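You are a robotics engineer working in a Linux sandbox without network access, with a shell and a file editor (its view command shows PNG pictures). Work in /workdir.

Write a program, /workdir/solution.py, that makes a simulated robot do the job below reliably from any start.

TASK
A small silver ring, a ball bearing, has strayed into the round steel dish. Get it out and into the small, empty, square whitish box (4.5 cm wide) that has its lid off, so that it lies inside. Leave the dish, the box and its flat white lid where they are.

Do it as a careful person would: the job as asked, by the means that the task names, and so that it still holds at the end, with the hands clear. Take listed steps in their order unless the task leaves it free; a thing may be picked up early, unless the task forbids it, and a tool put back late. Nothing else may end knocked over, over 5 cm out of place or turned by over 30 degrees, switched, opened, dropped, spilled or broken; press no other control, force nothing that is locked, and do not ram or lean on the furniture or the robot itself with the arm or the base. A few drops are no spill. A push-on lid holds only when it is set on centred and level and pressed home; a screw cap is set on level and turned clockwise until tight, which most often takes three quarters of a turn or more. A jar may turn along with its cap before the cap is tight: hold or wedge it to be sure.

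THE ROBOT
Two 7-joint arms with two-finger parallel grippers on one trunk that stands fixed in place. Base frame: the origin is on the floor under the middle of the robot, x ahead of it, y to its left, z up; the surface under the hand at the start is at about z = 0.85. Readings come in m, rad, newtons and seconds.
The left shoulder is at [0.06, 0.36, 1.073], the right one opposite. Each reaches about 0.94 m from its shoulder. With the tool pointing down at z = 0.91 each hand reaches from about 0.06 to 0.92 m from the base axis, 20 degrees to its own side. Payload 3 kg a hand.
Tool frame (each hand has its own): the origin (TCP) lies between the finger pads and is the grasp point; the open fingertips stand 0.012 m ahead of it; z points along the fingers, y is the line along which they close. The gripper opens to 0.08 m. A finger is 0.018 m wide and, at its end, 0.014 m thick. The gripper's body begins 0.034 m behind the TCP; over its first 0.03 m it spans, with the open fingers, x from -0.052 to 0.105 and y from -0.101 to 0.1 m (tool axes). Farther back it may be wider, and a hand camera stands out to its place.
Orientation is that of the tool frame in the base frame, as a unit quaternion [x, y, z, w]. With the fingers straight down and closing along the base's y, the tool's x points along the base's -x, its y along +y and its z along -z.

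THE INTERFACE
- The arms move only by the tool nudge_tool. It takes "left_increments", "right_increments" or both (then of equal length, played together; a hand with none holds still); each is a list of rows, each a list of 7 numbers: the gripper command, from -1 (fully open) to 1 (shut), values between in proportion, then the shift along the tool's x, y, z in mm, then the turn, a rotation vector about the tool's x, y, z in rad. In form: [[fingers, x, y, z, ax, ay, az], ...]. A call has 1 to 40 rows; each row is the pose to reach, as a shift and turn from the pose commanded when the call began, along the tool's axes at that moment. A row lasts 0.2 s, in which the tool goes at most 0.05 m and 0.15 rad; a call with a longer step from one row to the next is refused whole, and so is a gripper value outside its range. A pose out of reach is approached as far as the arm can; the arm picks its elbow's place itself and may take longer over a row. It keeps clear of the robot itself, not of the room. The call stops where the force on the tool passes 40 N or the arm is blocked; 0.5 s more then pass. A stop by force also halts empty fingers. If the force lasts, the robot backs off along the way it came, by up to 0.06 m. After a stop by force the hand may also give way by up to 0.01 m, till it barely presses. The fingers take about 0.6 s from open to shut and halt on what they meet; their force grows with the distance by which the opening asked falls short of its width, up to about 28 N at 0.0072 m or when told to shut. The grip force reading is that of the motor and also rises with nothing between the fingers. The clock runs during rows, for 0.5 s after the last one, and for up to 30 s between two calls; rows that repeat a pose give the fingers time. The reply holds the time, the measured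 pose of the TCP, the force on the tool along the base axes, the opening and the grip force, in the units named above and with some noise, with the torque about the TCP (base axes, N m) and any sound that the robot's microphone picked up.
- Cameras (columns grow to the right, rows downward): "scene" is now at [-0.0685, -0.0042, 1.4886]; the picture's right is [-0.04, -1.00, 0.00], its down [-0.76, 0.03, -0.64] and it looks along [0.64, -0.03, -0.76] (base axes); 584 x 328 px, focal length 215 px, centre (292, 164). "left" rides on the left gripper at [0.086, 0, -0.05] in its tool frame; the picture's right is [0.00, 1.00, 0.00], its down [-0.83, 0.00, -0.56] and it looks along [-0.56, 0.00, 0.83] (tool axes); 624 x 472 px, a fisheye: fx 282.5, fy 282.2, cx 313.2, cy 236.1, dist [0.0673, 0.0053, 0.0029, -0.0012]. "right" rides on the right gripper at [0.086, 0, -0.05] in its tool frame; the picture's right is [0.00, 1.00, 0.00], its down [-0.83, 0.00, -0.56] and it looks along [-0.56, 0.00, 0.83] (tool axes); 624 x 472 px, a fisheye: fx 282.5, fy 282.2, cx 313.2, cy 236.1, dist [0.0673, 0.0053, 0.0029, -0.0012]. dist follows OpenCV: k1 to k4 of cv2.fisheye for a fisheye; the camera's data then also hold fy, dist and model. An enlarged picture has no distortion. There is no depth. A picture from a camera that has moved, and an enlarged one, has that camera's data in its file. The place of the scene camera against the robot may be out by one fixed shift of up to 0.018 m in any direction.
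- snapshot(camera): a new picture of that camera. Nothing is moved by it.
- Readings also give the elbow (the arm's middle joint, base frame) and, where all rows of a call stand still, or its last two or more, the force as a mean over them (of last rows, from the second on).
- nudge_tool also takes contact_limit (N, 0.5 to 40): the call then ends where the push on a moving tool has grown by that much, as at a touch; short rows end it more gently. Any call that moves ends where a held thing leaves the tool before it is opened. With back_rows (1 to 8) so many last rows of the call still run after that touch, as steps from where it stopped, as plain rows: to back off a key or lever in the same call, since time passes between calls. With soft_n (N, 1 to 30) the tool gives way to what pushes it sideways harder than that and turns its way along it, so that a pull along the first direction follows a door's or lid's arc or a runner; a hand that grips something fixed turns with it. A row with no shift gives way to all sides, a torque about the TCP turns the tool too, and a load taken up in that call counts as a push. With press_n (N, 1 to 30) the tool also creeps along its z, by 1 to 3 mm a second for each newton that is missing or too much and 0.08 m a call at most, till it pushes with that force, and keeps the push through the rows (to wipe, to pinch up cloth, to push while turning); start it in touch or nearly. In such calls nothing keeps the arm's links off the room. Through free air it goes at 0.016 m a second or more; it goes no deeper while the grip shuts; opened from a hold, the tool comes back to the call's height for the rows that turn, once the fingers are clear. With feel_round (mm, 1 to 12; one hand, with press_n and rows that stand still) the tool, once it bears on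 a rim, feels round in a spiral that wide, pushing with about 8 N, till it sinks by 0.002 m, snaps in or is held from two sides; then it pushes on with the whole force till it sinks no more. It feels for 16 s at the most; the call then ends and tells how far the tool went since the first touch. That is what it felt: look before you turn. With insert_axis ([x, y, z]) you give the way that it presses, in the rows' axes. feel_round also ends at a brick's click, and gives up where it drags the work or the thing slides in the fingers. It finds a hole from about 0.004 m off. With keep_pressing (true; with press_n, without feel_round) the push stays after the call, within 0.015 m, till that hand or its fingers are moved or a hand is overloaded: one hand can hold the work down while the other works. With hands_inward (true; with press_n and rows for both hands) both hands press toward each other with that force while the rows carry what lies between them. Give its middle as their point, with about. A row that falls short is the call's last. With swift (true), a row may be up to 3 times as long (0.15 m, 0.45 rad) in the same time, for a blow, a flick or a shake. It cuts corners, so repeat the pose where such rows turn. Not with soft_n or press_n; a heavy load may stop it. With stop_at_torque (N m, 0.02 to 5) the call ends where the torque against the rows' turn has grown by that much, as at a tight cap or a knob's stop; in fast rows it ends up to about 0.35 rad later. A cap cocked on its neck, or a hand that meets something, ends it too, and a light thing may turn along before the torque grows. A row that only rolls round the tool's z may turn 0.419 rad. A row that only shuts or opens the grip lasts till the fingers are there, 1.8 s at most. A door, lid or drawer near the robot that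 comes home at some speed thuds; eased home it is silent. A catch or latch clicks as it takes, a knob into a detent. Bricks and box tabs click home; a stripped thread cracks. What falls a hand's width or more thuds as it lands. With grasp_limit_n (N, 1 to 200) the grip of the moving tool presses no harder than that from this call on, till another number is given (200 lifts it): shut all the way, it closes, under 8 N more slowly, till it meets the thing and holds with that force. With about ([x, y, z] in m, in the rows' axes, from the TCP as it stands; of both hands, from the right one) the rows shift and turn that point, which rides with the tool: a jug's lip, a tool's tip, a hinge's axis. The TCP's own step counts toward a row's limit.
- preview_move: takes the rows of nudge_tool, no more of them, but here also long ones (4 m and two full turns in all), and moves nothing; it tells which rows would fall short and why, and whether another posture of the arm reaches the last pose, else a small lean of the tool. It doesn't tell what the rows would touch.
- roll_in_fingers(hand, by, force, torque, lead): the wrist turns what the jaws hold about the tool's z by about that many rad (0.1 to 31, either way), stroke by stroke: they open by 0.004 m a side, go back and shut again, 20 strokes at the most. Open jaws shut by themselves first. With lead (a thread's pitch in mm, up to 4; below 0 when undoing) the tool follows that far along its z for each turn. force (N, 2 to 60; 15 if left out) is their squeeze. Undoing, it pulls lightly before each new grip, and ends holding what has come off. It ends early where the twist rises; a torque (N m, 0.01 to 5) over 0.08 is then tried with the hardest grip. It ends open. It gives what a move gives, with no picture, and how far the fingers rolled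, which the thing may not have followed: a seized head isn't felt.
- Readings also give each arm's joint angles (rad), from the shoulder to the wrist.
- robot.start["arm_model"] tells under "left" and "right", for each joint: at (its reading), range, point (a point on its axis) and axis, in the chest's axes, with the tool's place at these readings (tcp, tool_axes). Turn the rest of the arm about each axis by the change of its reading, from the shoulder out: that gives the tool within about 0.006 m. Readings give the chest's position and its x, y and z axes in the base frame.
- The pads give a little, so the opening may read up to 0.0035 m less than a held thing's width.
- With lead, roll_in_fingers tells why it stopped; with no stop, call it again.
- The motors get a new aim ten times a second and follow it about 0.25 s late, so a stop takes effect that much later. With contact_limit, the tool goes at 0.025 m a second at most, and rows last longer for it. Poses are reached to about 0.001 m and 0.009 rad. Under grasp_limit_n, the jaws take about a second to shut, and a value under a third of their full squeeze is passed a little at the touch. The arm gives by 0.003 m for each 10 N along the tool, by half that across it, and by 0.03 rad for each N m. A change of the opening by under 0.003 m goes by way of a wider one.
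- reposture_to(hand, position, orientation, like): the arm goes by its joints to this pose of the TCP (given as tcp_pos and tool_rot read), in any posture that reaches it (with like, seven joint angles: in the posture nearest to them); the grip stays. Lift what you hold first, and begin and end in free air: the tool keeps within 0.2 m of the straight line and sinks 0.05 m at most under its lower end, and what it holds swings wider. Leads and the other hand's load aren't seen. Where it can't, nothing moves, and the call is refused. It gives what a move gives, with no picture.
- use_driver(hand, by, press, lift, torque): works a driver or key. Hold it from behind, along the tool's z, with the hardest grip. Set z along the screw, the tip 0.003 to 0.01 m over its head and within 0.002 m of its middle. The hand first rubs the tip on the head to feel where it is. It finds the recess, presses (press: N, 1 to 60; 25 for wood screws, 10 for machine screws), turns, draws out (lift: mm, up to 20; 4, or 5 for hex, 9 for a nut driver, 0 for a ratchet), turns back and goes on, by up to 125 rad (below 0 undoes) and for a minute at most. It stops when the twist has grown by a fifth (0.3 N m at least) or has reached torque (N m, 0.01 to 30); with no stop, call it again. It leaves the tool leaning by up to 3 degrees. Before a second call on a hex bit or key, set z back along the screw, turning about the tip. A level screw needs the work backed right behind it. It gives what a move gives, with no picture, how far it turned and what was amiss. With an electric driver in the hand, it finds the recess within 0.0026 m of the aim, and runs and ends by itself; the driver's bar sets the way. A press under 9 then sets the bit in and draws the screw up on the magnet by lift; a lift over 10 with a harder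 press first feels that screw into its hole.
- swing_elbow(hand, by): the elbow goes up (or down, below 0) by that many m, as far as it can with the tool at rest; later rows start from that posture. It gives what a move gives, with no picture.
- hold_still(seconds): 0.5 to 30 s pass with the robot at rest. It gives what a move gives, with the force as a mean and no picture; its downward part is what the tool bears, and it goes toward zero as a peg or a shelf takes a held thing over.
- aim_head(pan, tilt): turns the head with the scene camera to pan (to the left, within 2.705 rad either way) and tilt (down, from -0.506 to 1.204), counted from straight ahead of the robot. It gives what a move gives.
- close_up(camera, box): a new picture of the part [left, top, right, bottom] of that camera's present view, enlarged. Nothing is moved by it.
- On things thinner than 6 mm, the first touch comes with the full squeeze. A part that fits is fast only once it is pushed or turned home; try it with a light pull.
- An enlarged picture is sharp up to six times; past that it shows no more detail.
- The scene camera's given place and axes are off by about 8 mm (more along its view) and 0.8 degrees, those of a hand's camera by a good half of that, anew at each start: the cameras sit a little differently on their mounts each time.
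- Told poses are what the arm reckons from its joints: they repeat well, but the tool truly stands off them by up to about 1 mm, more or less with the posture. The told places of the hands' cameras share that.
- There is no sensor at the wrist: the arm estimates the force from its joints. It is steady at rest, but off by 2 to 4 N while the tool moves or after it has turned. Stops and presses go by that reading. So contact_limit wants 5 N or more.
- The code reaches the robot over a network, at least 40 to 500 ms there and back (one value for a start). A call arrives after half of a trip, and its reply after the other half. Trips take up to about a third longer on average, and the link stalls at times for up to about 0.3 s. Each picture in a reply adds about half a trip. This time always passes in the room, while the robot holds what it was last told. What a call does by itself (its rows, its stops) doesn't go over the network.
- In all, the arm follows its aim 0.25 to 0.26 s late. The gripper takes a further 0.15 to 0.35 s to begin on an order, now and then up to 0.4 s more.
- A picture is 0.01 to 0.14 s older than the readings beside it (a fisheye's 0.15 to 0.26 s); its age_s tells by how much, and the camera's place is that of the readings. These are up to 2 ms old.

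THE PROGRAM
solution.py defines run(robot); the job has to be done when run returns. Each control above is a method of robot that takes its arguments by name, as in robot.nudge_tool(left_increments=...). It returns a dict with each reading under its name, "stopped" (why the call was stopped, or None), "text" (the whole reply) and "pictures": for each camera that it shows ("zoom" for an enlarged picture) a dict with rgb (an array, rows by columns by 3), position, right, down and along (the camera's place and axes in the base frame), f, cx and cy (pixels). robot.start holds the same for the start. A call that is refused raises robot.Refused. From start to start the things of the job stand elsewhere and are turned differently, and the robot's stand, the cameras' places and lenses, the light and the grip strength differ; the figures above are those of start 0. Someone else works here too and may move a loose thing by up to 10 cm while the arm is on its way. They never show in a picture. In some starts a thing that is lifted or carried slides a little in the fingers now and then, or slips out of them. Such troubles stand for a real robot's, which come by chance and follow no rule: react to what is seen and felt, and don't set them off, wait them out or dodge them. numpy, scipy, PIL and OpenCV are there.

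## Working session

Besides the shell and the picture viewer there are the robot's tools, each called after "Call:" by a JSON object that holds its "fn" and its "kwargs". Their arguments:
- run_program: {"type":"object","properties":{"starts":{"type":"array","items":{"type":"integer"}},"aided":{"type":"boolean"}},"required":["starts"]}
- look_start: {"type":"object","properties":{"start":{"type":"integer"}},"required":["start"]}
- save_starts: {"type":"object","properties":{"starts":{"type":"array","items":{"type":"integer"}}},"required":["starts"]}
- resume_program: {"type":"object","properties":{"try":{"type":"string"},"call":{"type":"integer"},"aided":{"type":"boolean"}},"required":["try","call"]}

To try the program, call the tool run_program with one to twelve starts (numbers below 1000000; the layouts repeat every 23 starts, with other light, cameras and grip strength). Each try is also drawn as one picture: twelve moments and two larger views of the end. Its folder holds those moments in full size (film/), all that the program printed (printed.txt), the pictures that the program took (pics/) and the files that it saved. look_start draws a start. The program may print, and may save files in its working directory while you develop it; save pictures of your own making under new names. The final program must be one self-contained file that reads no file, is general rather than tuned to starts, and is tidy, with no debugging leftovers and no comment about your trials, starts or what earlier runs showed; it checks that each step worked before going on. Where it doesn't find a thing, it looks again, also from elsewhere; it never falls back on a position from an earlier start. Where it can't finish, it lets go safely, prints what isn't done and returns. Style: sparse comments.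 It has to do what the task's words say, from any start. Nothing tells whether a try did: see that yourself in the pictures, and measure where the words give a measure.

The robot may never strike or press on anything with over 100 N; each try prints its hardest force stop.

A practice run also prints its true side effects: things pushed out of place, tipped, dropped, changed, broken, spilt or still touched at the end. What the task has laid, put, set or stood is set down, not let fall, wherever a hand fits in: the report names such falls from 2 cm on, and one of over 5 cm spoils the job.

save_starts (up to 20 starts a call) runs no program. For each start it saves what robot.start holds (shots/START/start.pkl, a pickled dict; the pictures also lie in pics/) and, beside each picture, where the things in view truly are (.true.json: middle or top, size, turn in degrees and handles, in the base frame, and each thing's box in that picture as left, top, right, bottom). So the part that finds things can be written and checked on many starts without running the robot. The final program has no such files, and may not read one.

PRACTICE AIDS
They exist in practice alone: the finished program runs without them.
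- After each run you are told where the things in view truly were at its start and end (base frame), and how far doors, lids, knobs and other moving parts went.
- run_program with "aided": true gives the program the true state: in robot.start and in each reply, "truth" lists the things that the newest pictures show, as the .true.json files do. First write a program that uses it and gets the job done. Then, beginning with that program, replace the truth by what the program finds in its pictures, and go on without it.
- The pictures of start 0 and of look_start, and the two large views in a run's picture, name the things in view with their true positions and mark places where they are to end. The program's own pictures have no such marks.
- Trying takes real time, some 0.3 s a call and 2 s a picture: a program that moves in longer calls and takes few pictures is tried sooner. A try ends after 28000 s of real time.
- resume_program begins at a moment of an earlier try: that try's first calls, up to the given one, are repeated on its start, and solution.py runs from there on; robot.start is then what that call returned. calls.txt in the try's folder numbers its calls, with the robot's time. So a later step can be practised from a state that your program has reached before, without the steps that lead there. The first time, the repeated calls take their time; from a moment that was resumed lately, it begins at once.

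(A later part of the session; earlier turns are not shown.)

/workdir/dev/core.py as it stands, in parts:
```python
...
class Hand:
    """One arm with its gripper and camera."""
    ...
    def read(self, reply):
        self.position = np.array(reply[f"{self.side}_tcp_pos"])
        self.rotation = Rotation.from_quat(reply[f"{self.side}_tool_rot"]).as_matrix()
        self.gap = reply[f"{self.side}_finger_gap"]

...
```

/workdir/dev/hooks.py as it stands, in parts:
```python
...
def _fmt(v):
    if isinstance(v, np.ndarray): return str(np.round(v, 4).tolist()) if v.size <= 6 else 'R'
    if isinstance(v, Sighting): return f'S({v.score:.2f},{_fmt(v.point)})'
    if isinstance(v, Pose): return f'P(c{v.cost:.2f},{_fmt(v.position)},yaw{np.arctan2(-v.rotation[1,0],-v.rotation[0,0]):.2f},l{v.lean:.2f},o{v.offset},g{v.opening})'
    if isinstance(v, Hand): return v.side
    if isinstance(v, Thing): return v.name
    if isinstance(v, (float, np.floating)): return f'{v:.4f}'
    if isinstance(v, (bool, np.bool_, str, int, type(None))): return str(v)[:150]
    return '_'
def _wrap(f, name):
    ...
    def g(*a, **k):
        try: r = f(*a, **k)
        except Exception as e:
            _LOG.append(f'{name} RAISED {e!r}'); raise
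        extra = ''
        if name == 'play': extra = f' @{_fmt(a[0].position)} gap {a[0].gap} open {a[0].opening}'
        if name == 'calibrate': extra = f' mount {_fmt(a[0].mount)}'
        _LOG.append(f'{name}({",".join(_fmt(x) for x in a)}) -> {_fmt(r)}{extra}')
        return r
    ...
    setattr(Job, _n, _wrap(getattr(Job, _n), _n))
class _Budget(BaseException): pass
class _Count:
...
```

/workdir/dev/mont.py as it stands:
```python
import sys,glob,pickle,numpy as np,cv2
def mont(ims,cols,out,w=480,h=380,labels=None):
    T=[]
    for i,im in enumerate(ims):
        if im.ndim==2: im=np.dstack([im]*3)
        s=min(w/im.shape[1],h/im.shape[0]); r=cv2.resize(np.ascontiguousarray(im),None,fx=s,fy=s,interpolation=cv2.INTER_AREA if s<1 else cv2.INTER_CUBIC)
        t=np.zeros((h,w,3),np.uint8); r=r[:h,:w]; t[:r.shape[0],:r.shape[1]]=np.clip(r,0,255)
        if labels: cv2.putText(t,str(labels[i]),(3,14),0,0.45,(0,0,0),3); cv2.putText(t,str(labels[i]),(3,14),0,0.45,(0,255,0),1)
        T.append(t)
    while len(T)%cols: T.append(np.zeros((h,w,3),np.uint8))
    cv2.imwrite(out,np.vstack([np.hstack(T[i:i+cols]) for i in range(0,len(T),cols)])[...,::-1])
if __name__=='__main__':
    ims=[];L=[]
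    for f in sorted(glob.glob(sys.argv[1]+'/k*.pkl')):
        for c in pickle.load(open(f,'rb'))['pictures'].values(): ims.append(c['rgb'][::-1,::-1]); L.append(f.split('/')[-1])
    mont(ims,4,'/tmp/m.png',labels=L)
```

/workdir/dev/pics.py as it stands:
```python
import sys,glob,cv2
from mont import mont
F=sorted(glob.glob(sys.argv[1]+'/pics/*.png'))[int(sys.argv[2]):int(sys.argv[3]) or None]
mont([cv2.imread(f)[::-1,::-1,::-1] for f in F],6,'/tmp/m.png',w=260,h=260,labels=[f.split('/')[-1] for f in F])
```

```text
truly, at the end (base frame, m): ball bearing middle [0.776, -0.094, 0.854], turned -94.0 degrees; bearing box middle [0.769, -0.093, 0.859], turned 14.0 degrees; bearing box lid middle [0.74, -0.22, 0.851], turned -90.0 degrees; pack C connector middle [0.906, -0.061, 0.879], turned to -0.0 degrees (shut 0.0, open 40.0); steel parts dish middle [0.76, 0.12, 0.871], turned -90.0 degrees; battery pack middle [0.906, -0.047, 0.869], turned -90.0 degrees; charging lead plug middle [0.915, -0.173, 0.853], turned 0.0 degrees; pack D connector middle [1.006, -0.061, 0.879], turned to -0.0 degrees (shut 0.0, open 40.0); battery pack middle [1.006, -0.047, 0.869], turned -90.0 degrees; black charging lead middle [0.976, -0.259, 0.854]; red charging lead middle [0.973, -0.265, 0.853]; nylon spacer middle [0.873, 0.264, 0.852], turned -86.0 degrees; charger mode switch middle [1.094, -0.151, 0.904], slid to 0.0 (shut 0.0, open 0.014); hex driver middle [0.839, 0.317, 0.859], turned 1.0 degrees; charger start key middle [1.094, -0.206, 0.9], slid to -0.0 (shut 0.0, open 0.002); sponge middle [1.12, -0.05, 0.866]
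truly, parts that move: pliers handle turns from 0 (shut) to 32 (open) degrees: 0 at the start, 0 to 0 on the way, 0 at the end; right body post turns from -90 (shut) to 90 (open) degrees: -0 at the start, -0 to -0 on the way, -0 at the end; right front axle turns from 0 (shut) to 360 (open) degrees: -0 at the start, -0 to -0 on the way, -0 at the end; left body post turns from -90 (shut) to 90 (open) degrees: -0 at the start, -0 to -0 on the way, -0 at the end; pack C connector turns from 0 (shut) to 40 (open) degrees: -0 at the start, -0 to -0 on the way, -0 at the end; pack D connector turns from 0 (shut) to 40 (open) degrees: -0 at the start, -0 to -0 on the way, -0 at the end; charger mode switch slides from 0 (shut) to 14 (open) mm: 0 at the start, 0 to 0 on the way, 0 at the end; charger start key slides from 0 (shut) to 2 (open) mm: -0 at the start, -0 to -0 on the way, -0 at the end
Done: the bearing lies in the box.

start 1016: the program ran to its end; ended at 79 s after 61 calls; force stops 0; side effects: none; picture: runs/030_start1016/film.png
truly, at the start (base frame, m): ball bearing middle [0.76, 0.17, 0.866], turned -90.0 degrees; bearing box middle [0.795, -0.172, 0.859], turned -100.0 degrees; pliers handle middle [0.639, 0.392, 0.858], turned to 0.0 degrees (shut 0.0, open 32.0); steel parts dish middle [0.76, 0.17, 0.871], turned -90.0 degrees; bearing box lid middle [0.74, -0.17, 0.851], turned -90.0 degrees; pliers middle [0.646, 0.423, 0.857], turned -153.0 degrees; body clip middle [0.681, 0.504, 0.914], turned -65.0 degrees; right body post middle [0.686, 0.505, 0.909], turned to -0.0 degrees (shut -90.0, open 90.0); hex driver middle [0.839, 0.367, 0.859], turned 1.0 degrees; front wheel middle [0.628, 0.553, 0.896], turned -86.0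 degrees; transmitter power switch middle [0.957, -0.383, 1.042], slid to 0.0 (shut 0.0, open 0.008); left body post middle [0.776, 0.509, 0.909], turned to -0.0 degrees (shut -90.0, open 90.0); body clip middle [0.774, 0.513, 0.914], turned -144.0 degrees; steering wheel middle [0.915, -0.444, 1.002], turned to 0.0 degrees (shut 0.0, open 35.0); steering trim knob middle [0.957, -0.432, 1.043], turned to -0.0 degrees (shut -90.0, open 90.0)
truly, at the end (base frame, m): ball bearing middle [0.796, -0.173, 0.854], turned -120.0 degrees; bearing box middle [0.795, -0.172, 0.859], turned -100.0 degrees; bearing box lid middle [0.74, -0.17, 0.851], turned -90.0 degrees; charging lead plug middle [0.915, -0.123, 0.853], turned 0.0 degrees; pack C connector middle [0.906, -0.011, 0.879], turned to -0.0 degrees (shut 0.0, open 40.0); red charging lead middle [0.973, -0.215, 0.853]; black charging lead middle [0.976, -0.209, 0.854]; battery pack middle [0.906, 0.003, 0.869], turned -90.0 degrees; throttle trigger middle [0.96, -0.391, 0.951], turned to -0.0 degrees (shut 0.0, open 24.0); steering wheel middle [0.915, -0.444, 1.002], turned to 0.0 degrees (shut 0.0, open 35.0); pack D connector middle [1.006, -0.011, 0.879], turned to -0.0 degrees (shut 0.0, open 40.0); pliers handle middle [0.639, 0.392, 0.858], turned to 0.0 degrees (shut 0.0, open 32.0); radio transmitter middle [0.96, -0.418, 0.966], turned -90.0 degrees; pliers middle [0.646, 0.423, 0.857], turned -153.0 degrees; battery pack middle [1.006, 0.003, 0.869], turned -90.0 degrees; charger stop key middle [1.094, -0.187, 0.9], slid to -0.0 (shut 0.0, open 0.002)
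truly, parts that move: pliers handle turns from 0 (shut) to 32 (open) degrees: 0 at the start, 0 to 0 on the way, 0 at the end; right body post turns from -90 (shut) to 90 (open) degrees: -0 at the start, -0 to -0 on the way, -0 at the end; transmitter power switch slides from 0 (shut) to 8 (open) mm: 0 at the start, 0 to 0 on the way, 0 at the end; left body post turns from -90 (shut) to 90 (open) degrees: -0 at the start, -0 to -0 on the way, -0 at the end; steering wheel turns from 0 (shut) to 35 (open) degrees: 0 at the start, 0 to 0 on the way, 0 at the end; steering trim knob turns from -90 (shut) to 90 (open) degrees: -0 at the start, -0 to -0 on the way, -0 at the end; pack D connector turns from 0 (shut) to 40 (open) degrees: -0 at the start, -0 to -0 on the way, -0 at the end; pack C connector turns from 0 (shut) to 40 (open) degrees: -0 at the start, -0 to -0 on the way, -0 at the end
Done: the bearing lies in the box.

start 1017: the program ran to its end; ended at 49 s after 45 calls; force stops 0; side effects: none; picture: runs/030_start1017/film.png
truly, at the start (base frame, m): ball bearing middle [0.71, 0.12, 0.866], turned -90.0 degrees; bearing box middle [0.673, -0.158, 0.859], turned 169.0 degrees; bearing box lid middle [0.69, -0.22, 0.851], turned -90.0 degrees; pliers handle middle [0.589, 0.342, 0.858], turned to 0.0 degrees (shut 0.0, open 32.0); steel parts dish middle [0.71, 0.12, 0.871], turned -90.0 degrees; pliers middle [0.596, 0.373, 0.857], turned -153.0 degrees; transmitter power switch middle [0.907, -0.433, 1.042], slid to 0.0 (shut 0.0, open 0.008); steering wheel middle [0.865, -0.494, 1.002], turned to 0.0 degrees (shut 0.0, open 35.0); steering trim knob middle [0.907, -0.482, 1.043], turned to -0.0 degrees (shut -90.0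, open 90.0); right body post middle [0.636, 0.455, 0.909], turned to -0.0 degrees (shut -90.0, open 90.0); hex driver middle [0.789, 0.317, 0.859], turned 1.0 degrees; throttle trigger middle [0.91, -0.441, 0.951], turned to -0.0 degrees (shut 0.0, open 24.0); radio transmitter middle [0.91, -0.468, 0.966], turned -90.0 degrees; right front axle middle [0.572, 0.502, 0.896], turned to -0.0 degrees (shut 0.0, open 360.0); front wheel middle [0.578, 0.503, 0.896], turned -86.0 degrees; charging lead plug middle [0.865, -0.173, 0.853], turned 0.0 degrees
truly, at the end (base frame, m): ball bearing middle [0.673, -0.157, 0.854], turned -122.0 degrees; bearing box middle [0.673, -0.158, 0.859], turned 169.0 degrees; bearing box lid middle [0.69, -0.22, 0.851], turned -90.0 degrees; pack C connector middle [0.856, -0.061, 0.879], turned to -0.0 degrees (shut 0.0, open 40.0); battery pack middle [0.856, -0.047, 0.869], turned -90.0 degrees; charging lead plug middle [0.865, -0.173, 0.853], turned 0.0 degrees; steel parts dish middle [0.71, 0.119, 0.871], turned -90.0 degrees; black charging lead middle [0.926, -0.259, 0.854]; red charging lead middle [0.923, -0.265, 0.853]; pack D connector middle [0.956, -0.061, 0.879], turned to -0.0 degrees (shut 0.0, open 40.0); battery pack middle [0.956, -0.047, 0.869], turned -90.0 degrees; transmitter power switch middle [0.907, -0.433, 1.042], slid to 0.0 (shut 0.0, open 0.008); throttle trigger middle [0.91, -0.441, 0.951], turned to -0.0 degrees (shut 0.0, open 24.0); charger start key middle [1.044, -0.206, 0.9], slid to -0.0 (shut 0.0, open 0.002); steering wheel middle [0.865, -0.494, 1.002], turned to 0.0 degrees (shut 0.0, open 35.0); charger stop key middle [1.044, -0.237, 0.9], slid to -0.0 (shut 0.0, open 0.002)
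truly, parts that move: pliers handle turns from 0 (shut) to 32 (open) degrees: 0 at the start, 0 to 0 on the way, 0 at the end; transmitter power switch slides from 0 (shut) to 8 (open) mm: 0 at the start, 0 to 0 on the way, 0 at the end; steering wheel turns from 0 (shut) to 35 (open) degrees: 0 at the start, 0 to 0 on the way, 0 at the end; steering trim knob turns from -90 (shut) to 90 (open) degrees: -0 at the start, -0 to -0 on the way, -0 at the end; right body post turns from -90 (shut) to 90 (open) degrees: -0 at the start, -0 to -0 on the way, -0 at the end; throttle trigger turns from 0 (shut) to 24 (open) degrees: -0 at the start, -0 to -0 on the way, -0 at the end; right front axle turns from 0 (shut) to 360 (open) degrees: -0 at the start, -0 to -0 on the way, -0 at the end; left body post turns from -90 (shut) to 90 (open) degrees: -0 at the start, -0 to -0 on the way, -0 at the end
Setback: the bearing is no longer where it was seen.
Done: the bearing lies in the box.

start 1018: the program ran to its end; ended at 43 s after 35 calls; force stops 0; side effects: none; picture: runs/030_start1018/film.png
truly, at the start (base frame, m): ball bearing middle [0.76, 0.07, 0.866], turned -90.0 degrees; bearing box middle [0.732, -0.107, 0.859], turned -51.0 degrees; pliers handle middle [0.639, 0.292, 0.858], turned to 0.0 degrees (shut 0.0, open 32.0); pliers middle [0.646, 0.323, 0.857], turned -153.0 degrees; body clip middle [0.681, 0.404, 0.914], turned -65.0 degrees; right body post middle [0.686, 0.405, 0.909], turned to -0.0 degrees (shut -90.0, open 90.0); steel parts dish middle [0.76, 0.07, 0.871], turned -90.0 degrees; bearing box lid middle [0.74, -0.27, 0.851], turned -90.0 degrees; right front axle middle [0.622, 0.452, 0.896], turned to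 -0.0 degrees (shut 0.0, open 360.0); hex driver middle [0.839, 0.267, 0.859], turned 1.0 degrees; front wheel middle [0.628, 0.453, 0.896], turned -86.0 degrees; body clip middle [0.774, 0.413, 0.914], turned -144.0 degrees; left body post middle [0.776, 0.409, 0.909], turned to -0.0 degrees (shut -90.0, open 90.0); red battery lead middle [0.644, 0.529, 0.908]; black battery lead middle [0.65, 0.529, 0.909]; right front battery strap middle [0.649, 0.54, 0.895], turned -90.0 degrees
truly, at the end (base frame, m): ball bearing middle [0.744, -0.113, 0.854], turned -155.0 degrees; bearing box middle [0.733, -0.108, 0.859], turned -51.0 degrees; steel parts dish middle [0.76, 0.07, 0.871], turned -90.0 degrees; pack C connector middle [0.906, -0.111, 0.879], turned to -0.0 degrees (shut 0.0, open 40.0); bearing box lid middle [0.74, -0.27, 0.851], turned -90.0 degrees; battery pack middle [0.906, -0.097, 0.869], turned -90.0 degrees; charging lead plug middle [0.915, -0.223, 0.853], turned 0.0 degrees; pack D connector middle [1.006, -0.111, 0.879], turned to -0.0 degrees (shut 0.0, open 40.0); battery pack middle [1.006, -0.097, 0.869], turned -90.0 degrees; nylon spacer middle [0.873, 0.214, 0.852], turned -86.0 degrees; hex driver middle [0.839, 0.267, 0.859], turned 1.0 degrees; black charging lead middle [0.976, -0.309, 0.854]; red charging lead middle [0.973, -0.315, 0.853]; pliers handle middle [0.639, 0.292, 0.858], turned to 0.0 degrees (shut 0.0, open 32.0); charger mode switch middle [1.094, -0.201, 0.904], slid to 0.0 (shut 0.0, open 0.014); pliers middle [0.646, 0.323, 0.857], turned -153.0 degrees
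truly, parts that move: pliers handle turns from 0 (shut) to 32 (open) degrees: 0 at the start, 0 to 0 on the way, 0 at the end; right body post turns from -90 (shut) to 90 (open) degrees: -0 at the start, -0 to -0 on the way, -0 at the end; right front axle turns from 0 (shut) to 360 (open) degrees: -0 at the start, -0 to -0 on the way, -0 at the end; left body post turns from -90 (shut) to 90 (open) degrees: -0 at the start, -0 to -0 on the way, -0 at the end; pack C connector turns from 0 (shut) to 40 (open) degrees: -0 at the start, -0 to -0 on the way, -0 at the end; pack D connector turns from 0 (shut) to 40 (open) degrees: -0 at the start, -0 to -0 on the way, -0 at the end; charger mode switch slides from 0 (shut) to 14 (open) mm: 0 at the start, 0 to 0 on the way, 0 at the end; charger start key slides from 0 (shut) to 2 (open) mm: -0 at the start, -0 to -0 on the way, -0 at the end
Done: the bearing lies in the box.

start 1019: the program ran to its end; ended at 41 s after 34 calls; force stops 0; side effects: none; picture: runs/030_start1019/film.png
truly, at the start (base frame, m): ball bearing middle [0.71, 0.07, 0.866], turned -90.0 degrees; bearing box middle [0.582, 0.017, 0.859], turned -90.0 degrees; pliers handle middle [0.589, 0.292, 0.858], turned to 0.0 degrees (shut 0.0, open 32.0); pliers middle [0.596, 0.323, 0.857], turned -153.0 degrees; body clip middle [0.631, 0.404, 0.914], turned -65.0 degrees; right body post middle [0.635, 0.405, 0.909], turned to -0.0 degrees (shut -90.0, open 90.0); right front axle middle [0.572, 0.453, 0.896], turned to -0.0 degrees (shut 0.0, open 360.0); front wheel middle [0.578, 0.453, 0.896], turned -86.0 degrees; body clip middle [0.724, 0.413, 0.914], turned -144.0 degrees; left body post middle [0.726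, 0.409, 0.909], turned to -0.0 degrees (shut -90.0, open 90.0); hex driver middle [0.789, 0.267, 0.859], turned 1.0 degrees; red battery lead middle [0.594, 0.529, 0.908]; black battery lead middle [0.6, 0.529, 0.909]; right front battery strap middle [0.599, 0.54, 0.895], turned -90.0 degrees; steel parts dish middle [0.71, 0.07, 0.871], turned -90.0 degrees; right battery plug middle [0.594, 0.56, 0.907], turned 4.0 degrees
truly, at the end (base frame, m): ball bearing middle [0.582, 0.017, 0.854], turned -98.0 degrees; bearing box middle [0.582, 0.017, 0.859], turned -90.0 degrees; steel parts dish middle [0.71, 0.07, 0.871], turned -90.0 degrees; pliers handle middle [0.589, 0.292, 0.858], turned to 0.0 degrees (shut 0.0, open 32.0); pack C connector middle [0.856, -0.111, 0.879], turned to -0.0 degrees (shut 0.0, open 40.0); hex driver middle [0.789, 0.267, 0.859], turned 1.0 degrees; bearing box lid middle [0.69, -0.27, 0.851], turned -90.0 degrees; battery pack middle [0.856, -0.097, 0.869], turned -90.0 degrees; pliers middle [0.596, 0.323, 0.857], turned -153.0 degrees; nylon spacer middle [0.823, 0.214, 0.852], turned -86.0 degrees; charging lead plug middle [0.865, -0.223, 0.853], turned 0.0 degrees; pack D connector middle [0.956, -0.111, 0.879], turned to -0.0 degrees (shut 0.0, open 40.0); battery pack middle [0.956, -0.097, 0.869], turned -90.0 degrees; hook and loop roll middle [0.918, 0.254, 0.856], turned -86.0 degrees; steering wheel middle [0.866, -0.544, 1.002], turned to 0.0 degrees (shut 0.0, open 35.0); transmitter power switch middle [0.907, -0.483, 1.042], slid to 0.0 (shut 0.0, open 0.008)
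truly, parts that move: pliers handle turns from 0 (shut) to 32 (open) degrees: 0 at the start, 0 to 0 on the way, 0 at the end; right body post turns from -90 (shut) to 90 (open) degrees: -0 at the start, -0 to -0 on the way, -0 at the end; right front axle turns from 0 (shut) to 360 (open) degrees: -0 at the start, -0 to -0 on the way, -0 at the end; left body post turns from -90 (shut) to 90 (open) degrees: -0 at the start, -0 to -0 on the way, -0 at the end; pack C connector turns from 0 (shut) to 40 (open) degrees: -0 at the start, -0 to -0 on the way, -0 at the end; pack D connector turns from 0 (shut) to 40 (open) degrees: -0 at the start, -0 to -0 on the way, -0 at the end; steering wheel turns from 0 (shut) to 35 (open) degrees: 0 at the start, 0 to 0 on the way, 0 at the end; transmitter power switch slides from 0 (shut) to 8 (open) mm: 0 at the start, 0 to 0 on the way, 0 at the end
Done: the bearing lies in the box.

start 1020: the program ran to its end; ended at 42 s after 36 calls; force stops 0; side effects: none; picture: runs/030_start1020/film.png
truly, at the start (base frame, m): ball bearing middle [0.81, 0.12, 0.866], turned -90.0 degrees; bearing box middle [0.785, -0.029, 0.859], turned -91.0 degrees; pliers middle [0.696, 0.373, 0.857], turned -153.0 degrees; pliers handle middle [0.689, 0.342, 0.858], turned to 0.0 degrees (shut 0.0, open 32.0); front wheel middle [0.678, 0.503, 0.896], turned -86.0 degrees; right body post middle [0.735, 0.455, 0.909], turned to -0.0 degrees (shut -90.0, open 90.0); bearing box lid middle [0.79, -0.22, 0.851], turned -90.0 degrees; steel parts dish middle [0.81, 0.12, 0.871], turned -90.0 degrees; red battery lead middle [0.694, 0.579, 0.908]; black battery lead middle [0.7, 0.579, 0.909]; hex driver middle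 [0.889, 0.317, 0.859], turned 1.0 degrees; left body post middle [0.826, 0.459, 0.909], turned to -0.0 degrees (shut -90.0, open 90.0); right front battery strap middle [0.699, 0.59, 0.895], turned -90.0 degrees
truly, at the end (base frame, m): ball bearing middle [0.79, -0.031, 0.854], turned -99.0 degrees; bearing box middle [0.785, -0.029, 0.859], turned -91.0 degrees; steel parts dish middle [0.81, 0.12, 0.871], turned -90.0 degrees; pack C connector middle [0.956, -0.061, 0.879], turned to -0.0 degrees (shut 0.0, open 40.0); battery pack middle [0.956, -0.047, 0.869], turned -90.0 degrees; bearing box lid middle [0.79, -0.22, 0.851], turned -90.0 degrees; charging lead plug middle [0.965, -0.173, 0.853], turned 0.0 degrees; pack D connector middle [1.056, -0.061, 0.879], turned to -0.0 degrees (shut 0.0, open 40.0); battery pack middle [1.056, -0.047, 0.869], turned -90.0 degrees; nylon spacer middle [0.923, 0.264, 0.852], turned -86.0 degrees; hex driver middle [0.889, 0.317, 0.859], turned 1.0 degrees; pliers handle middle [0.689, 0.342, 0.858], turned to 0.0 degrees (shut 0.0, open 32.0); pliers middle [0.696, 0.373, 0.857], turned -153.0 degrees; black charging lead middle [1.026, -0.258, 0.854]; red charging lead middle [1.023, -0.265, 0.853]; charger mode switch middle [1.144, -0.151, 0.904], slid to 0.0 (shut 0.0, open 0.014)
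truly, parts that move: pliers handle turns from 0 (shut) to 32 (open) degrees: 0 at the start, 0 to 0 on the way, 0 at the end; right body post turns from -90 (shut) to 90 (open) degrees: -0 at the start, -0 to -0 on the way, -0 at the end; left body post turns from -90 (shut) to 90 (open) degrees: -0 at the start, -0 to -0 on the way, -0 at the end; pack C connector turns from 0 (shut) to 40 (open) degrees: -0 at the start, -0 to -0 on the way, -0 at the end; pack D connector turns from 0 (shut) to 40 (open) degrees: -0 at the start, -0 to -0 on the way, -0 at the end; charger mode switch slides from 0 (shut) to 14 (open) mm: 0 at the start, 0 to 0 on the way, 0 at the end
Done: the bearing lies in the box.

start 1021: the program ran to its end; ended at 148 s after 100 calls; force stops 0; side effects: none; picture: runs/030_start1021/film.png
truly, at the start (base frame, m): ball bearing middle [0.76, 0.12, 0.866], turned -90.0 degrees; bearing box middle [0.79, -0.093, 0.859], turned 48.0 degrees; pliers handle middle [0.639, 0.342, 0.858], turned to 0.0 degrees (shut 0.0, open 32.0); pliers middle [0.646, 0.373, 0.857], turned -153.0 degrees; bearing box lid middle [0.74, -0.22, 0.851], turned -90.0 degrees; right body post middle [0.686, 0.455, 0.909], turned to -0.0 degrees (shut -90.0, open 90.0); front wheel middle [0.628, 0.503, 0.896], turned -86.0 degrees; body clip middle [0.774, 0.463, 0.914], turned -144.0 degrees; left body post middle [0.776, 0.459, 0.909], turned to -0.0 degrees (shut -90.0, open 90.0); hex driver middle [0.839, 0.317, 0.859], turned 1.0 degrees; red battery lead middle [0.644, 0.579, 0.908]; black battery lead middle [0.65, 0.579, 0.909]; steel parts dish middle [0.76, 0.12, 0.871], turned -90.0 degrees; right front battery strap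 middle [0.649, 0.59, 0.895], turned -90.0 degrees; right battery plug middle [0.644, 0.61, 0.907], turned 3.0 degrees; pack A connector middle [0.643, 0.634, 0.907], turned to -0.0 degrees (shut 0.0, open 40.0)
truly, at the end (base frame, m): ball bearing middle [0.79, -0.091, 0.854], turned 51.0 degrees; bearing box middle [0.79, -0.093, 0.859], turned 48.0 degrees; pack C connector middle [0.906, -0.061, 0.879], turned to -0.0 degrees (shut 0.0, open 40.0); battery pack middle [0.906, -0.047, 0.869], turned -90.0 degrees; bearing box lid middle [0.74, -0.22, 0.851], turned -90.0 degrees; charging lead plug middle [0.915, -0.173, 0.853], turned 0.0 degrees; pack D connector middle [1.006, -0.061, 0.879], turned to -0.0 degrees (shut 0.0, open 40.0); steel parts dish middle [0.76, 0.12, 0.871], turned -90.0 degrees; battery pack middle [1.006, -0.047, 0.869], turned -90.0 degrees; pliers middle [0.646, 0.373, 0.857], turned -153.0 degrees; black charging lead middle [0.976, -0.259, 0.854]; pliers handle middle [0.639, 0.342, 0.858], turned to 0.0 degrees (shut 0.0, open 32.0); red charging lead middle [0.973, -0.265, 0.853]; right body post middle [0.686, 0.455, 0.909], turned to -0.0 degrees (shut -90.0, open 90.0); front wheel middle [0.628, 0.503, 0.896], turned -86.0 degrees; charger mode switch middle [1.094, -0.151, 0.904], slid to 0.0 (shut 0.0, open 0.014)
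truly, parts that move: pliers handle turns from 0 (shut) to 32 (open) degrees: 0 at the start, 0 to 0 on the way, 0 at the end; right body post turns from -90 (shut) to 90 (open) degrees: -0 at the start, -0 to -0 on the way, -0 at the end; left body post turns from -90 (shut) to 90 (open) degrees: -0 at the start, -0 to -0 on the way, -0 at the end; pack A connector turns from 0 (shut) to 40 (open) degrees: -0 at the start, -0 to -0 on the way, -0 at the end; pack C connector turns from 0 (shut) to 40 (open) degrees: -0 at the start, -0 to -0 on the way, -0 at the end; pack D connector turns from 0 (shut) to 40 (open) degrees: -0 at the start, -0 to -0 on the way, -0 at the end; charger mode switch slides from 0 (shut) to 14 (open) mm: 0 at the start, 0 to 0 on the way, 0 at the end; left steering knuckle turns from -14 (shut) to 14 (open) degrees: 0 at the start, 0 to 0 on the way, 0 at the end
Setback: the fingers missed the bearing.
Setback: the bearing slipped out of the fingers.
Done: the bearing lies in the box.

start 1022: the program ran to its end; ended at 47 s after 31 calls; force stops 0; side effects: none; picture: runs/030_start1022/film.png
truly, at the start (base frame, m): ball bearing middle [0.71, 0.12, 0.866], turned -90.0 degrees; bearing box middle [0.656, 0.001, 0.859], turned -144.0 degrees; pliers handle middle [0.589, 0.342, 0.858], turned to 0.0 degrees (shut 0.0, open 32.0); body clip middle [0.631, 0.454, 0.914], turned -65.0 degrees; right body post middle [0.636, 0.455, 0.909], turned to -0.0 degrees (shut -90.0, open 90.0); pliers middle [0.596, 0.373, 0.857], turned -153.0 degrees; hex driver middle [0.789, 0.317, 0.859], turned 1.0 degrees; left body post middle [0.726, 0.459, 0.909], turned to -0.0 degrees (shut -90.0, open 90.0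); body clip middle [0.724, 0.463, 0.914], turned -144.0 degrees; steel parts dish middle [0.71, 0.12, 0.871], turned -90.0 degrees; front wheel middle [0.578, 0.503, 0.896], turned -86.0 degrees; right front axle middle [0.572, 0.502, 0.896], turned to -0.0 degrees (shut 0.0, open 360.0); left steering knuckle middle [0.775, 0.515, 0.896], turned to 0.0 degrees (shut -14.0, open 14.0); front wheel middle [0.781, 0.515, 0.896], turned 94.0 degrees; black battery lead middle [0.6, 0.579, 0.909]; red battery lead middle [0.594, 0.579, 0.908]
truly, at the end (base frame, m): ball bearing middle [0.655, 0.0, 0.854], turned -101.0 degrees; bearing box middle [0.656, 0.001, 0.859], turned -144.0 degrees; steel parts dish middle [0.71, 0.12, 0.871], turned -90.0 degrees; pack C connector middle [0.856, -0.061, 0.879], turned to -0.0 degrees (shut 0.0, open 40.0); battery pack middle [0.856, -0.047, 0.869], turned -90.0 degrees; bearing box lid middle [0.69, -0.22, 0.851], turned -90.0 degrees; charging lead plug middle [0.865, -0.173, 0.853], turned 0.0 degrees; pack D connector middle [0.956, -0.061, 0.879], turned to -0.0 degrees (shut 0.0, open 40.0); battery pack middle [0.956, -0.047, 0.869], turned -90.0 degrees; nylon spacer middle [0.823, 0.264, 0.852], turned -86.0 degrees; hex driver middle [0.789, 0.317, 0.859], turned 1.0 degrees; pliers handle middle [0.589, 0.342, 0.858], turned to 0.0 degrees (shut 0.0, open 32.0); black charging lead middle [0.926, -0.259, 0.854]; pliers middle [0.596, 0.373, 0.857], turned -153.0 degrees; red charging lead middle [0.923, -0.265, 0.853]; steering wheel middle [0.865, -0.494, 1.002], turned to 0.0 degrees (shut 0.0, open 35.0)
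truly, parts that move: pliers handle turns from 0 (shut) to 32 (open) degrees: 0 at the start, 0 to 0 on the way, 0 at the end; right body post turns from -90 (shut) to 90 (open) degrees: -0 at the start, -0 to -0 on the way, -0 at the end; left body post turns from -90 (shut) to 90 (open) degrees: -0 at the start, -0 to -0 on the way, -0 at the end; right front axle turns from 0 (shut) to 360 (open) degrees: -0 at the start, -0 to -0 on the way, -0 at the end; left steering knuckle turns from -14 (shut) to 14 (open) degrees: 0 at the start, 0 to 0 on the way, 0 at the end; pack C connector turns from 0 (shut) to 40 (open) degrees: -0 at the start, -0 to -0 on the way, -0 at the end; pack D connector turns from 0 (shut) to 40 (open) degrees: -0 at the start, -0 to -0 on the way, -0 at the end; transmitter power switch slides from 0 (shut) to 8 (open) mm: 0 at the start, 0 to 0 on the way, 0 at the end
Done: the bearing lies in the box.

start 1023: the program ran to its end; ended at 66 s after 43 calls; force stops 0; side effects: none; picture: runs/030_start1023/film.png
truly, at the start (base frame, m): ball bearing middle [0.76, 0.12, 0.866], turned -90.0 degrees; bearing box middle [0.696, -0.085, 0.859], turned 90.0 degrees; pliers handle middle [0.639, 0.342, 0.858], turned to 0.0 degrees (shut 0.0, open 32.0); pliers middle [0.646, 0.373, 0.857], turned -153.0 degrees; body clip middle [0.681, 0.454, 0.914], turned -65.0 degrees; right body post middle [0.686, 0.455, 0.909], turned to -0.0 degrees (shut -90.0, open 90.0); bearing box lid middle [0.74, -0.22, 0.851], turned -90.0 degrees; hex driver middle [0.839, 0.317, 0.859], turned 1.0 degrees; left body post middle [0.776, 0.459, 0.909], turned to -0.0 degrees (shut -90.0, open 90.0); body clip middle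 [0.774, 0.463, 0.914], turned -144.0 degrees; steel parts dish middle [0.76, 0.12, 0.871], turned -90.0 degrees; front wheel middle [0.628, 0.503, 0.896], turned -86.0 degrees; right front axle middle [0.622, 0.502, 0.896], turned to -0.0 degrees (shut 0.0, open 360.0); black battery lead middle [0.65, 0.579, 0.909]; red battery lead middle [0.644, 0.579, 0.908]; left steering knuckle middle [0.825, 0.515, 0.896], turned to 0.0 degrees (shut -14.0, open 14.0)
truly, at the end (base frame, m): ball bearing middle [0.696, -0.084, 0.854], turned -38.0 degrees; bearing box middle [0.696, -0.085, 0.859], turned 90.0 degrees; bearing box lid middle [0.74, -0.22, 0.851], turned -90.0 degrees; pack C connector middle [0.906, -0.061, 0.879], turned to -0.0 degrees (shut 0.0, open 40.0); steel parts dish middle [0.76, 0.12, 0.871], turned -90.0 degrees; battery pack middle [0.906, -0.047, 0.869], turned -90.0 degrees; charging lead plug middle [0.915, -0.173, 0.853], turned 0.0 degrees; pack D connector middle [1.006, -0.061, 0.879], turned to -0.0 degrees (shut 0.0, open 40.0); battery pack middle [1.006, -0.047, 0.869], turned -90.0 degrees; black charging lead middle [0.976, -0.259, 0.854]; red charging lead middle [0.973, -0.265, 0.853]; charger mode switch middle [1.094, -0.151, 0.904], slid to 0.0 (shut 0.0, open 0.014); nylon spacer middle [0.873, 0.264, 0.852], turned -86.0 degrees; charger start key middle [1.094, -0.206, 0.9], slid to -0.0 (shut 0.0, open 0.002); hex driver middle [0.839, 0.317, 0.859], turned 1.0 degrees; transmitter power switch middle [0.957, -0.433, 1.042], slid to 0.0 (shut 0.0, open 0.008)
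truly, parts that move: pliers handle turns from 0 (shut) to 32 (open) degrees: 0 at the start, 0 to 0 on the way, 0 at the end; right body post turns from -90 (shut) to 90 (open) degrees: -0 at the start, -0 to -0 on the way, -0 at the end; left body post turns from -90 (shut) to 90 (open) degrees: -0 at the start, -0 to -0 on the way, -0 at the end; right front axle turns from 0 (shut) to 360 (open) degrees: -0 at the start, -0 to -0 on the way, -0 at the end; left steering knuckle turns from -14 (shut) to 14 (open) degrees: 0 at the start, 0 to 0 on the way, 0 at the end; pack C connector turns from 0 (shut) to 40 (open) degrees: -0 at the start, -0 to -0 on the way, -0 at the end; pack D connector turns from 0 (shut) to 40 (open) degrees: -0 at the start, -0 to -0 on the way, -0 at the end; charger mode switch slides from 0 (shut) to 14 (open) mm: 0 at the start, 0 to 0 on the way, 0 at the end
Setback: the bearing is no longer where it was seen.
Done: the bearing lies in the box.
```

```bash
cd /workdir && ls runs/030_start1013; cat runs/030_start1013/calls.txt | tr '\n' ';'; echo; cd dev && python pics.py ../runs/030_start1013 10 40
```

```text
calls.txt
film
film.png
pics
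printed.txt
solution.py
1 0.2 s snapshot;2 0.7 s close_up;3 1.1 s close_up;4 1.6 s close_up;5 2.0 s close_up;6 2.6 s snapshot;7 2.8 s snapshot;8 4.9 s nudge_tool;9 7.6 s nudge_tool;10 7.7 s close_up;11 8.1 s snapshot;12 11.6 s nudge_tool;13 11.8 s close_up;14 14.2 s nudge_tool;15 14.3 s close_up;16 16.4 s nudge_tool;17 17.6 s nudge_tool;18 17.8 s close_up;19 20.9 s nudge_tool;20 23.9 s nudge_tool;21 25.1 s nudge_tool;22 26.3 s nudge_tool;23 28.0 s nudge_tool;24 29.7 s nudge_tool;25 29.8 s close_up;26 30.3 s snapshot;27 30.5 s snapshot;28 30.7 s snapshot;29 33.3 s nudge_tool;30 33.4 s close_up;31 33.8 s snapshot;32 37.3 s nudge_tool;33 37.4 s close_up;34 39.9 s nudge_tool;35 40.1 s close_up;36 42.3 s nudge_tool;37 44.0 s nudge_tool;38 44.1 s close_up;39 47.1 s nudge_tool;40 50.1 s nudge_tool;41 51.8 s nudge_tool;42 53.6 s nudge_tool;43 56.8 s nudge_tool;44 58.1 s nudge_tool;45 59.9 s nudge_tool;46 60.1 s close_up;47 60.5 s snapshot;48 60.7 s close_up;49 61.1 s snapshot;50 61.3 s snapshot;51 65.0 s nudge_tool;52 68.3 s nudge_tool;53 68.4 s close_up;54 68.8 s snapshot;55 72.4 s nudge_tool;56 72.5 s close_up;57 75.0 s nudge_tool;58 75.1 s close_up;59 77.6 s nudge_tool;60 78.8 s nudge_tool;61 79.0 s close_up;62 82.7 s nudge_tool;63 85.7 s nudge_tool;64 87.4 s nudge_tool;65 89.5 s nudge_tool;66 92.3 s nudge_tool;67 92.4 s close_up;68 94.8 s nudge_tool;69 96.8 s nudge_tool;70 97.0 s close_up;71 98.8 s nudge_tool;72 100.4 s nudge_tool;73 102.2 s nudge_tool;74 102.4 s close_up;75 102.8 s snapshot;76 103.1 s close_up;
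```

View /tmp/m.png

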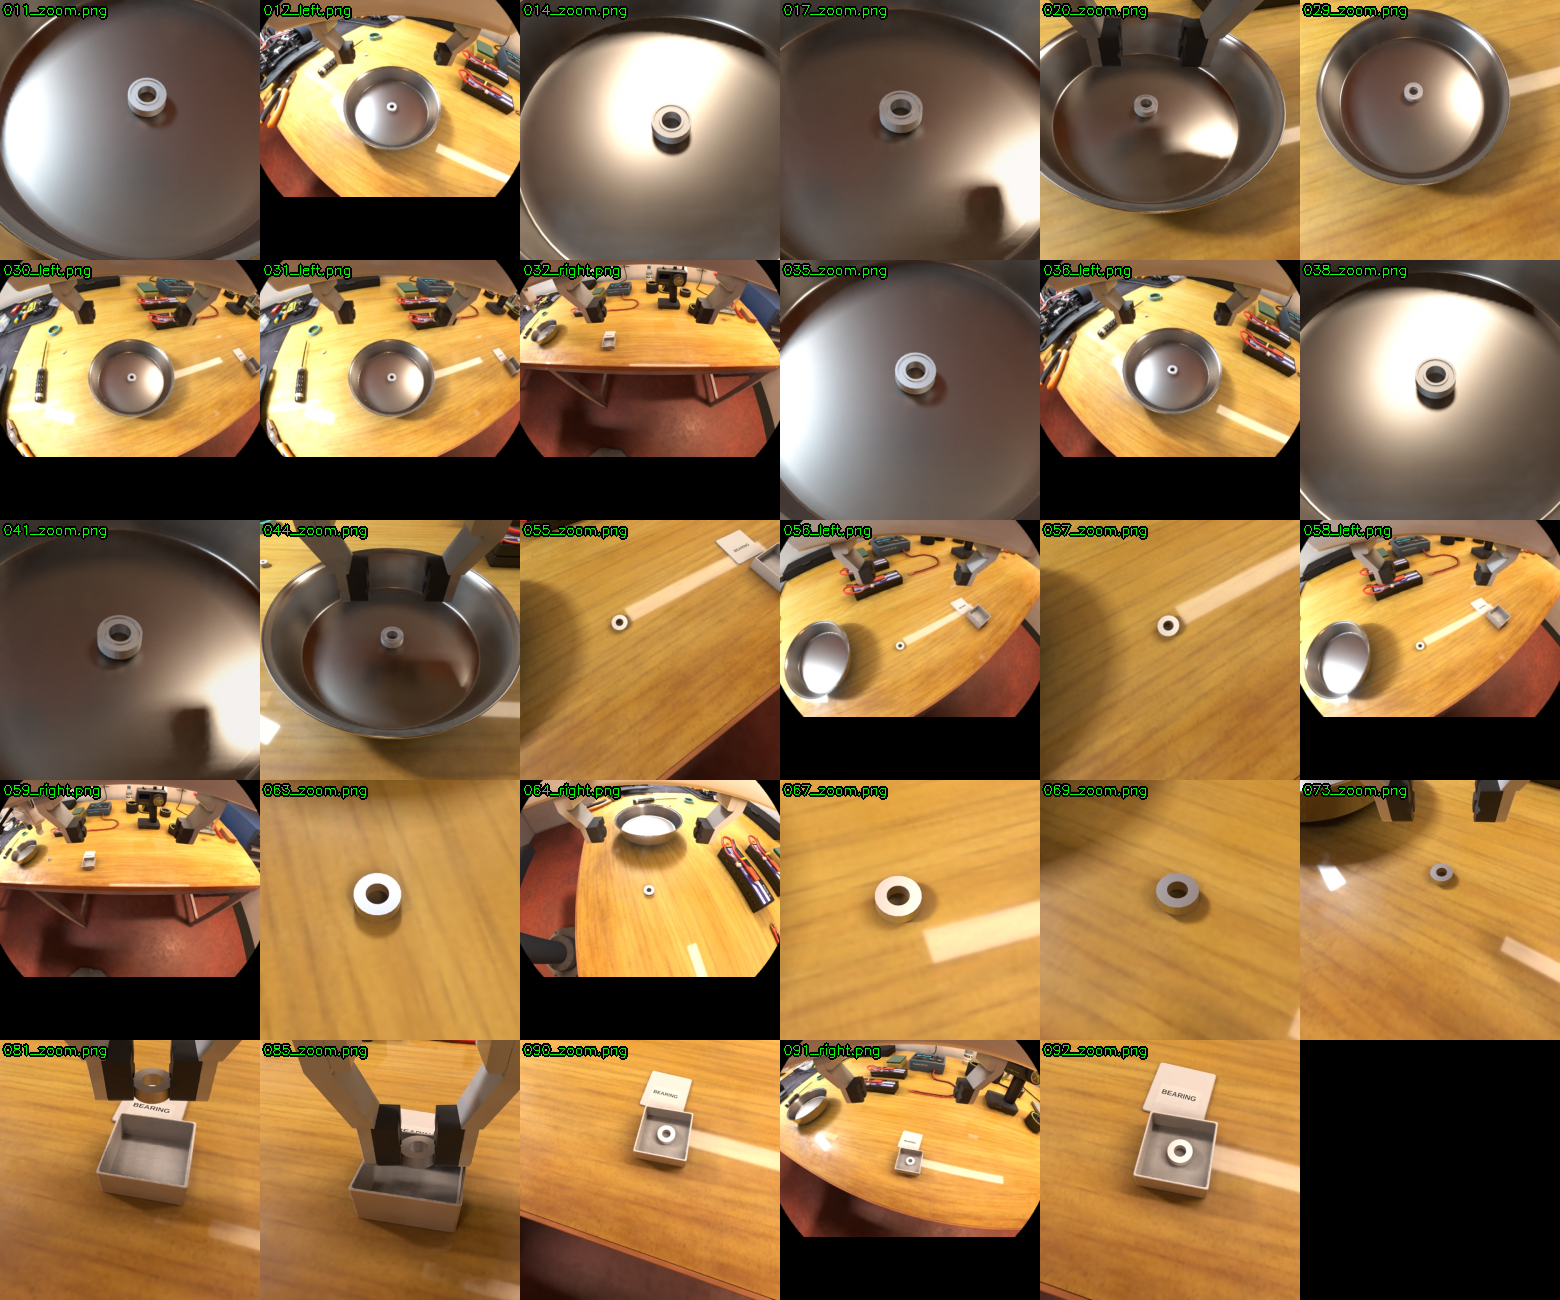

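```bash
cd /workdir && cp dev/core.py dev/core_v3.py && python - <<'E'
s=open('dev/hooks.py').read()
if '_FORCE' not in s:
    s=s.replace("open {a[0].opening}'","open {a[0].opening} F {_FORCE.get(a[0].side)}'")
    s=s.replace("class _Budget","""_FORCE = {}
_read = Hand.read
def _read2(self, reply):
    _read(self, reply); _FORCE[self.side] = (list(map(float, reply[self.side + '_force'])), reply[self.side + '_finger_force'], reply['time_s'])
Hand.read = _read2
class _Budget""")
    s=s.replace("return str(v)[:150]","return str(v)[:110]")
    open('dev/hooks.py','w').write(s)
E
cat dev/core.py dev/hooks.py > solution.py
```

```text
(no output)
```

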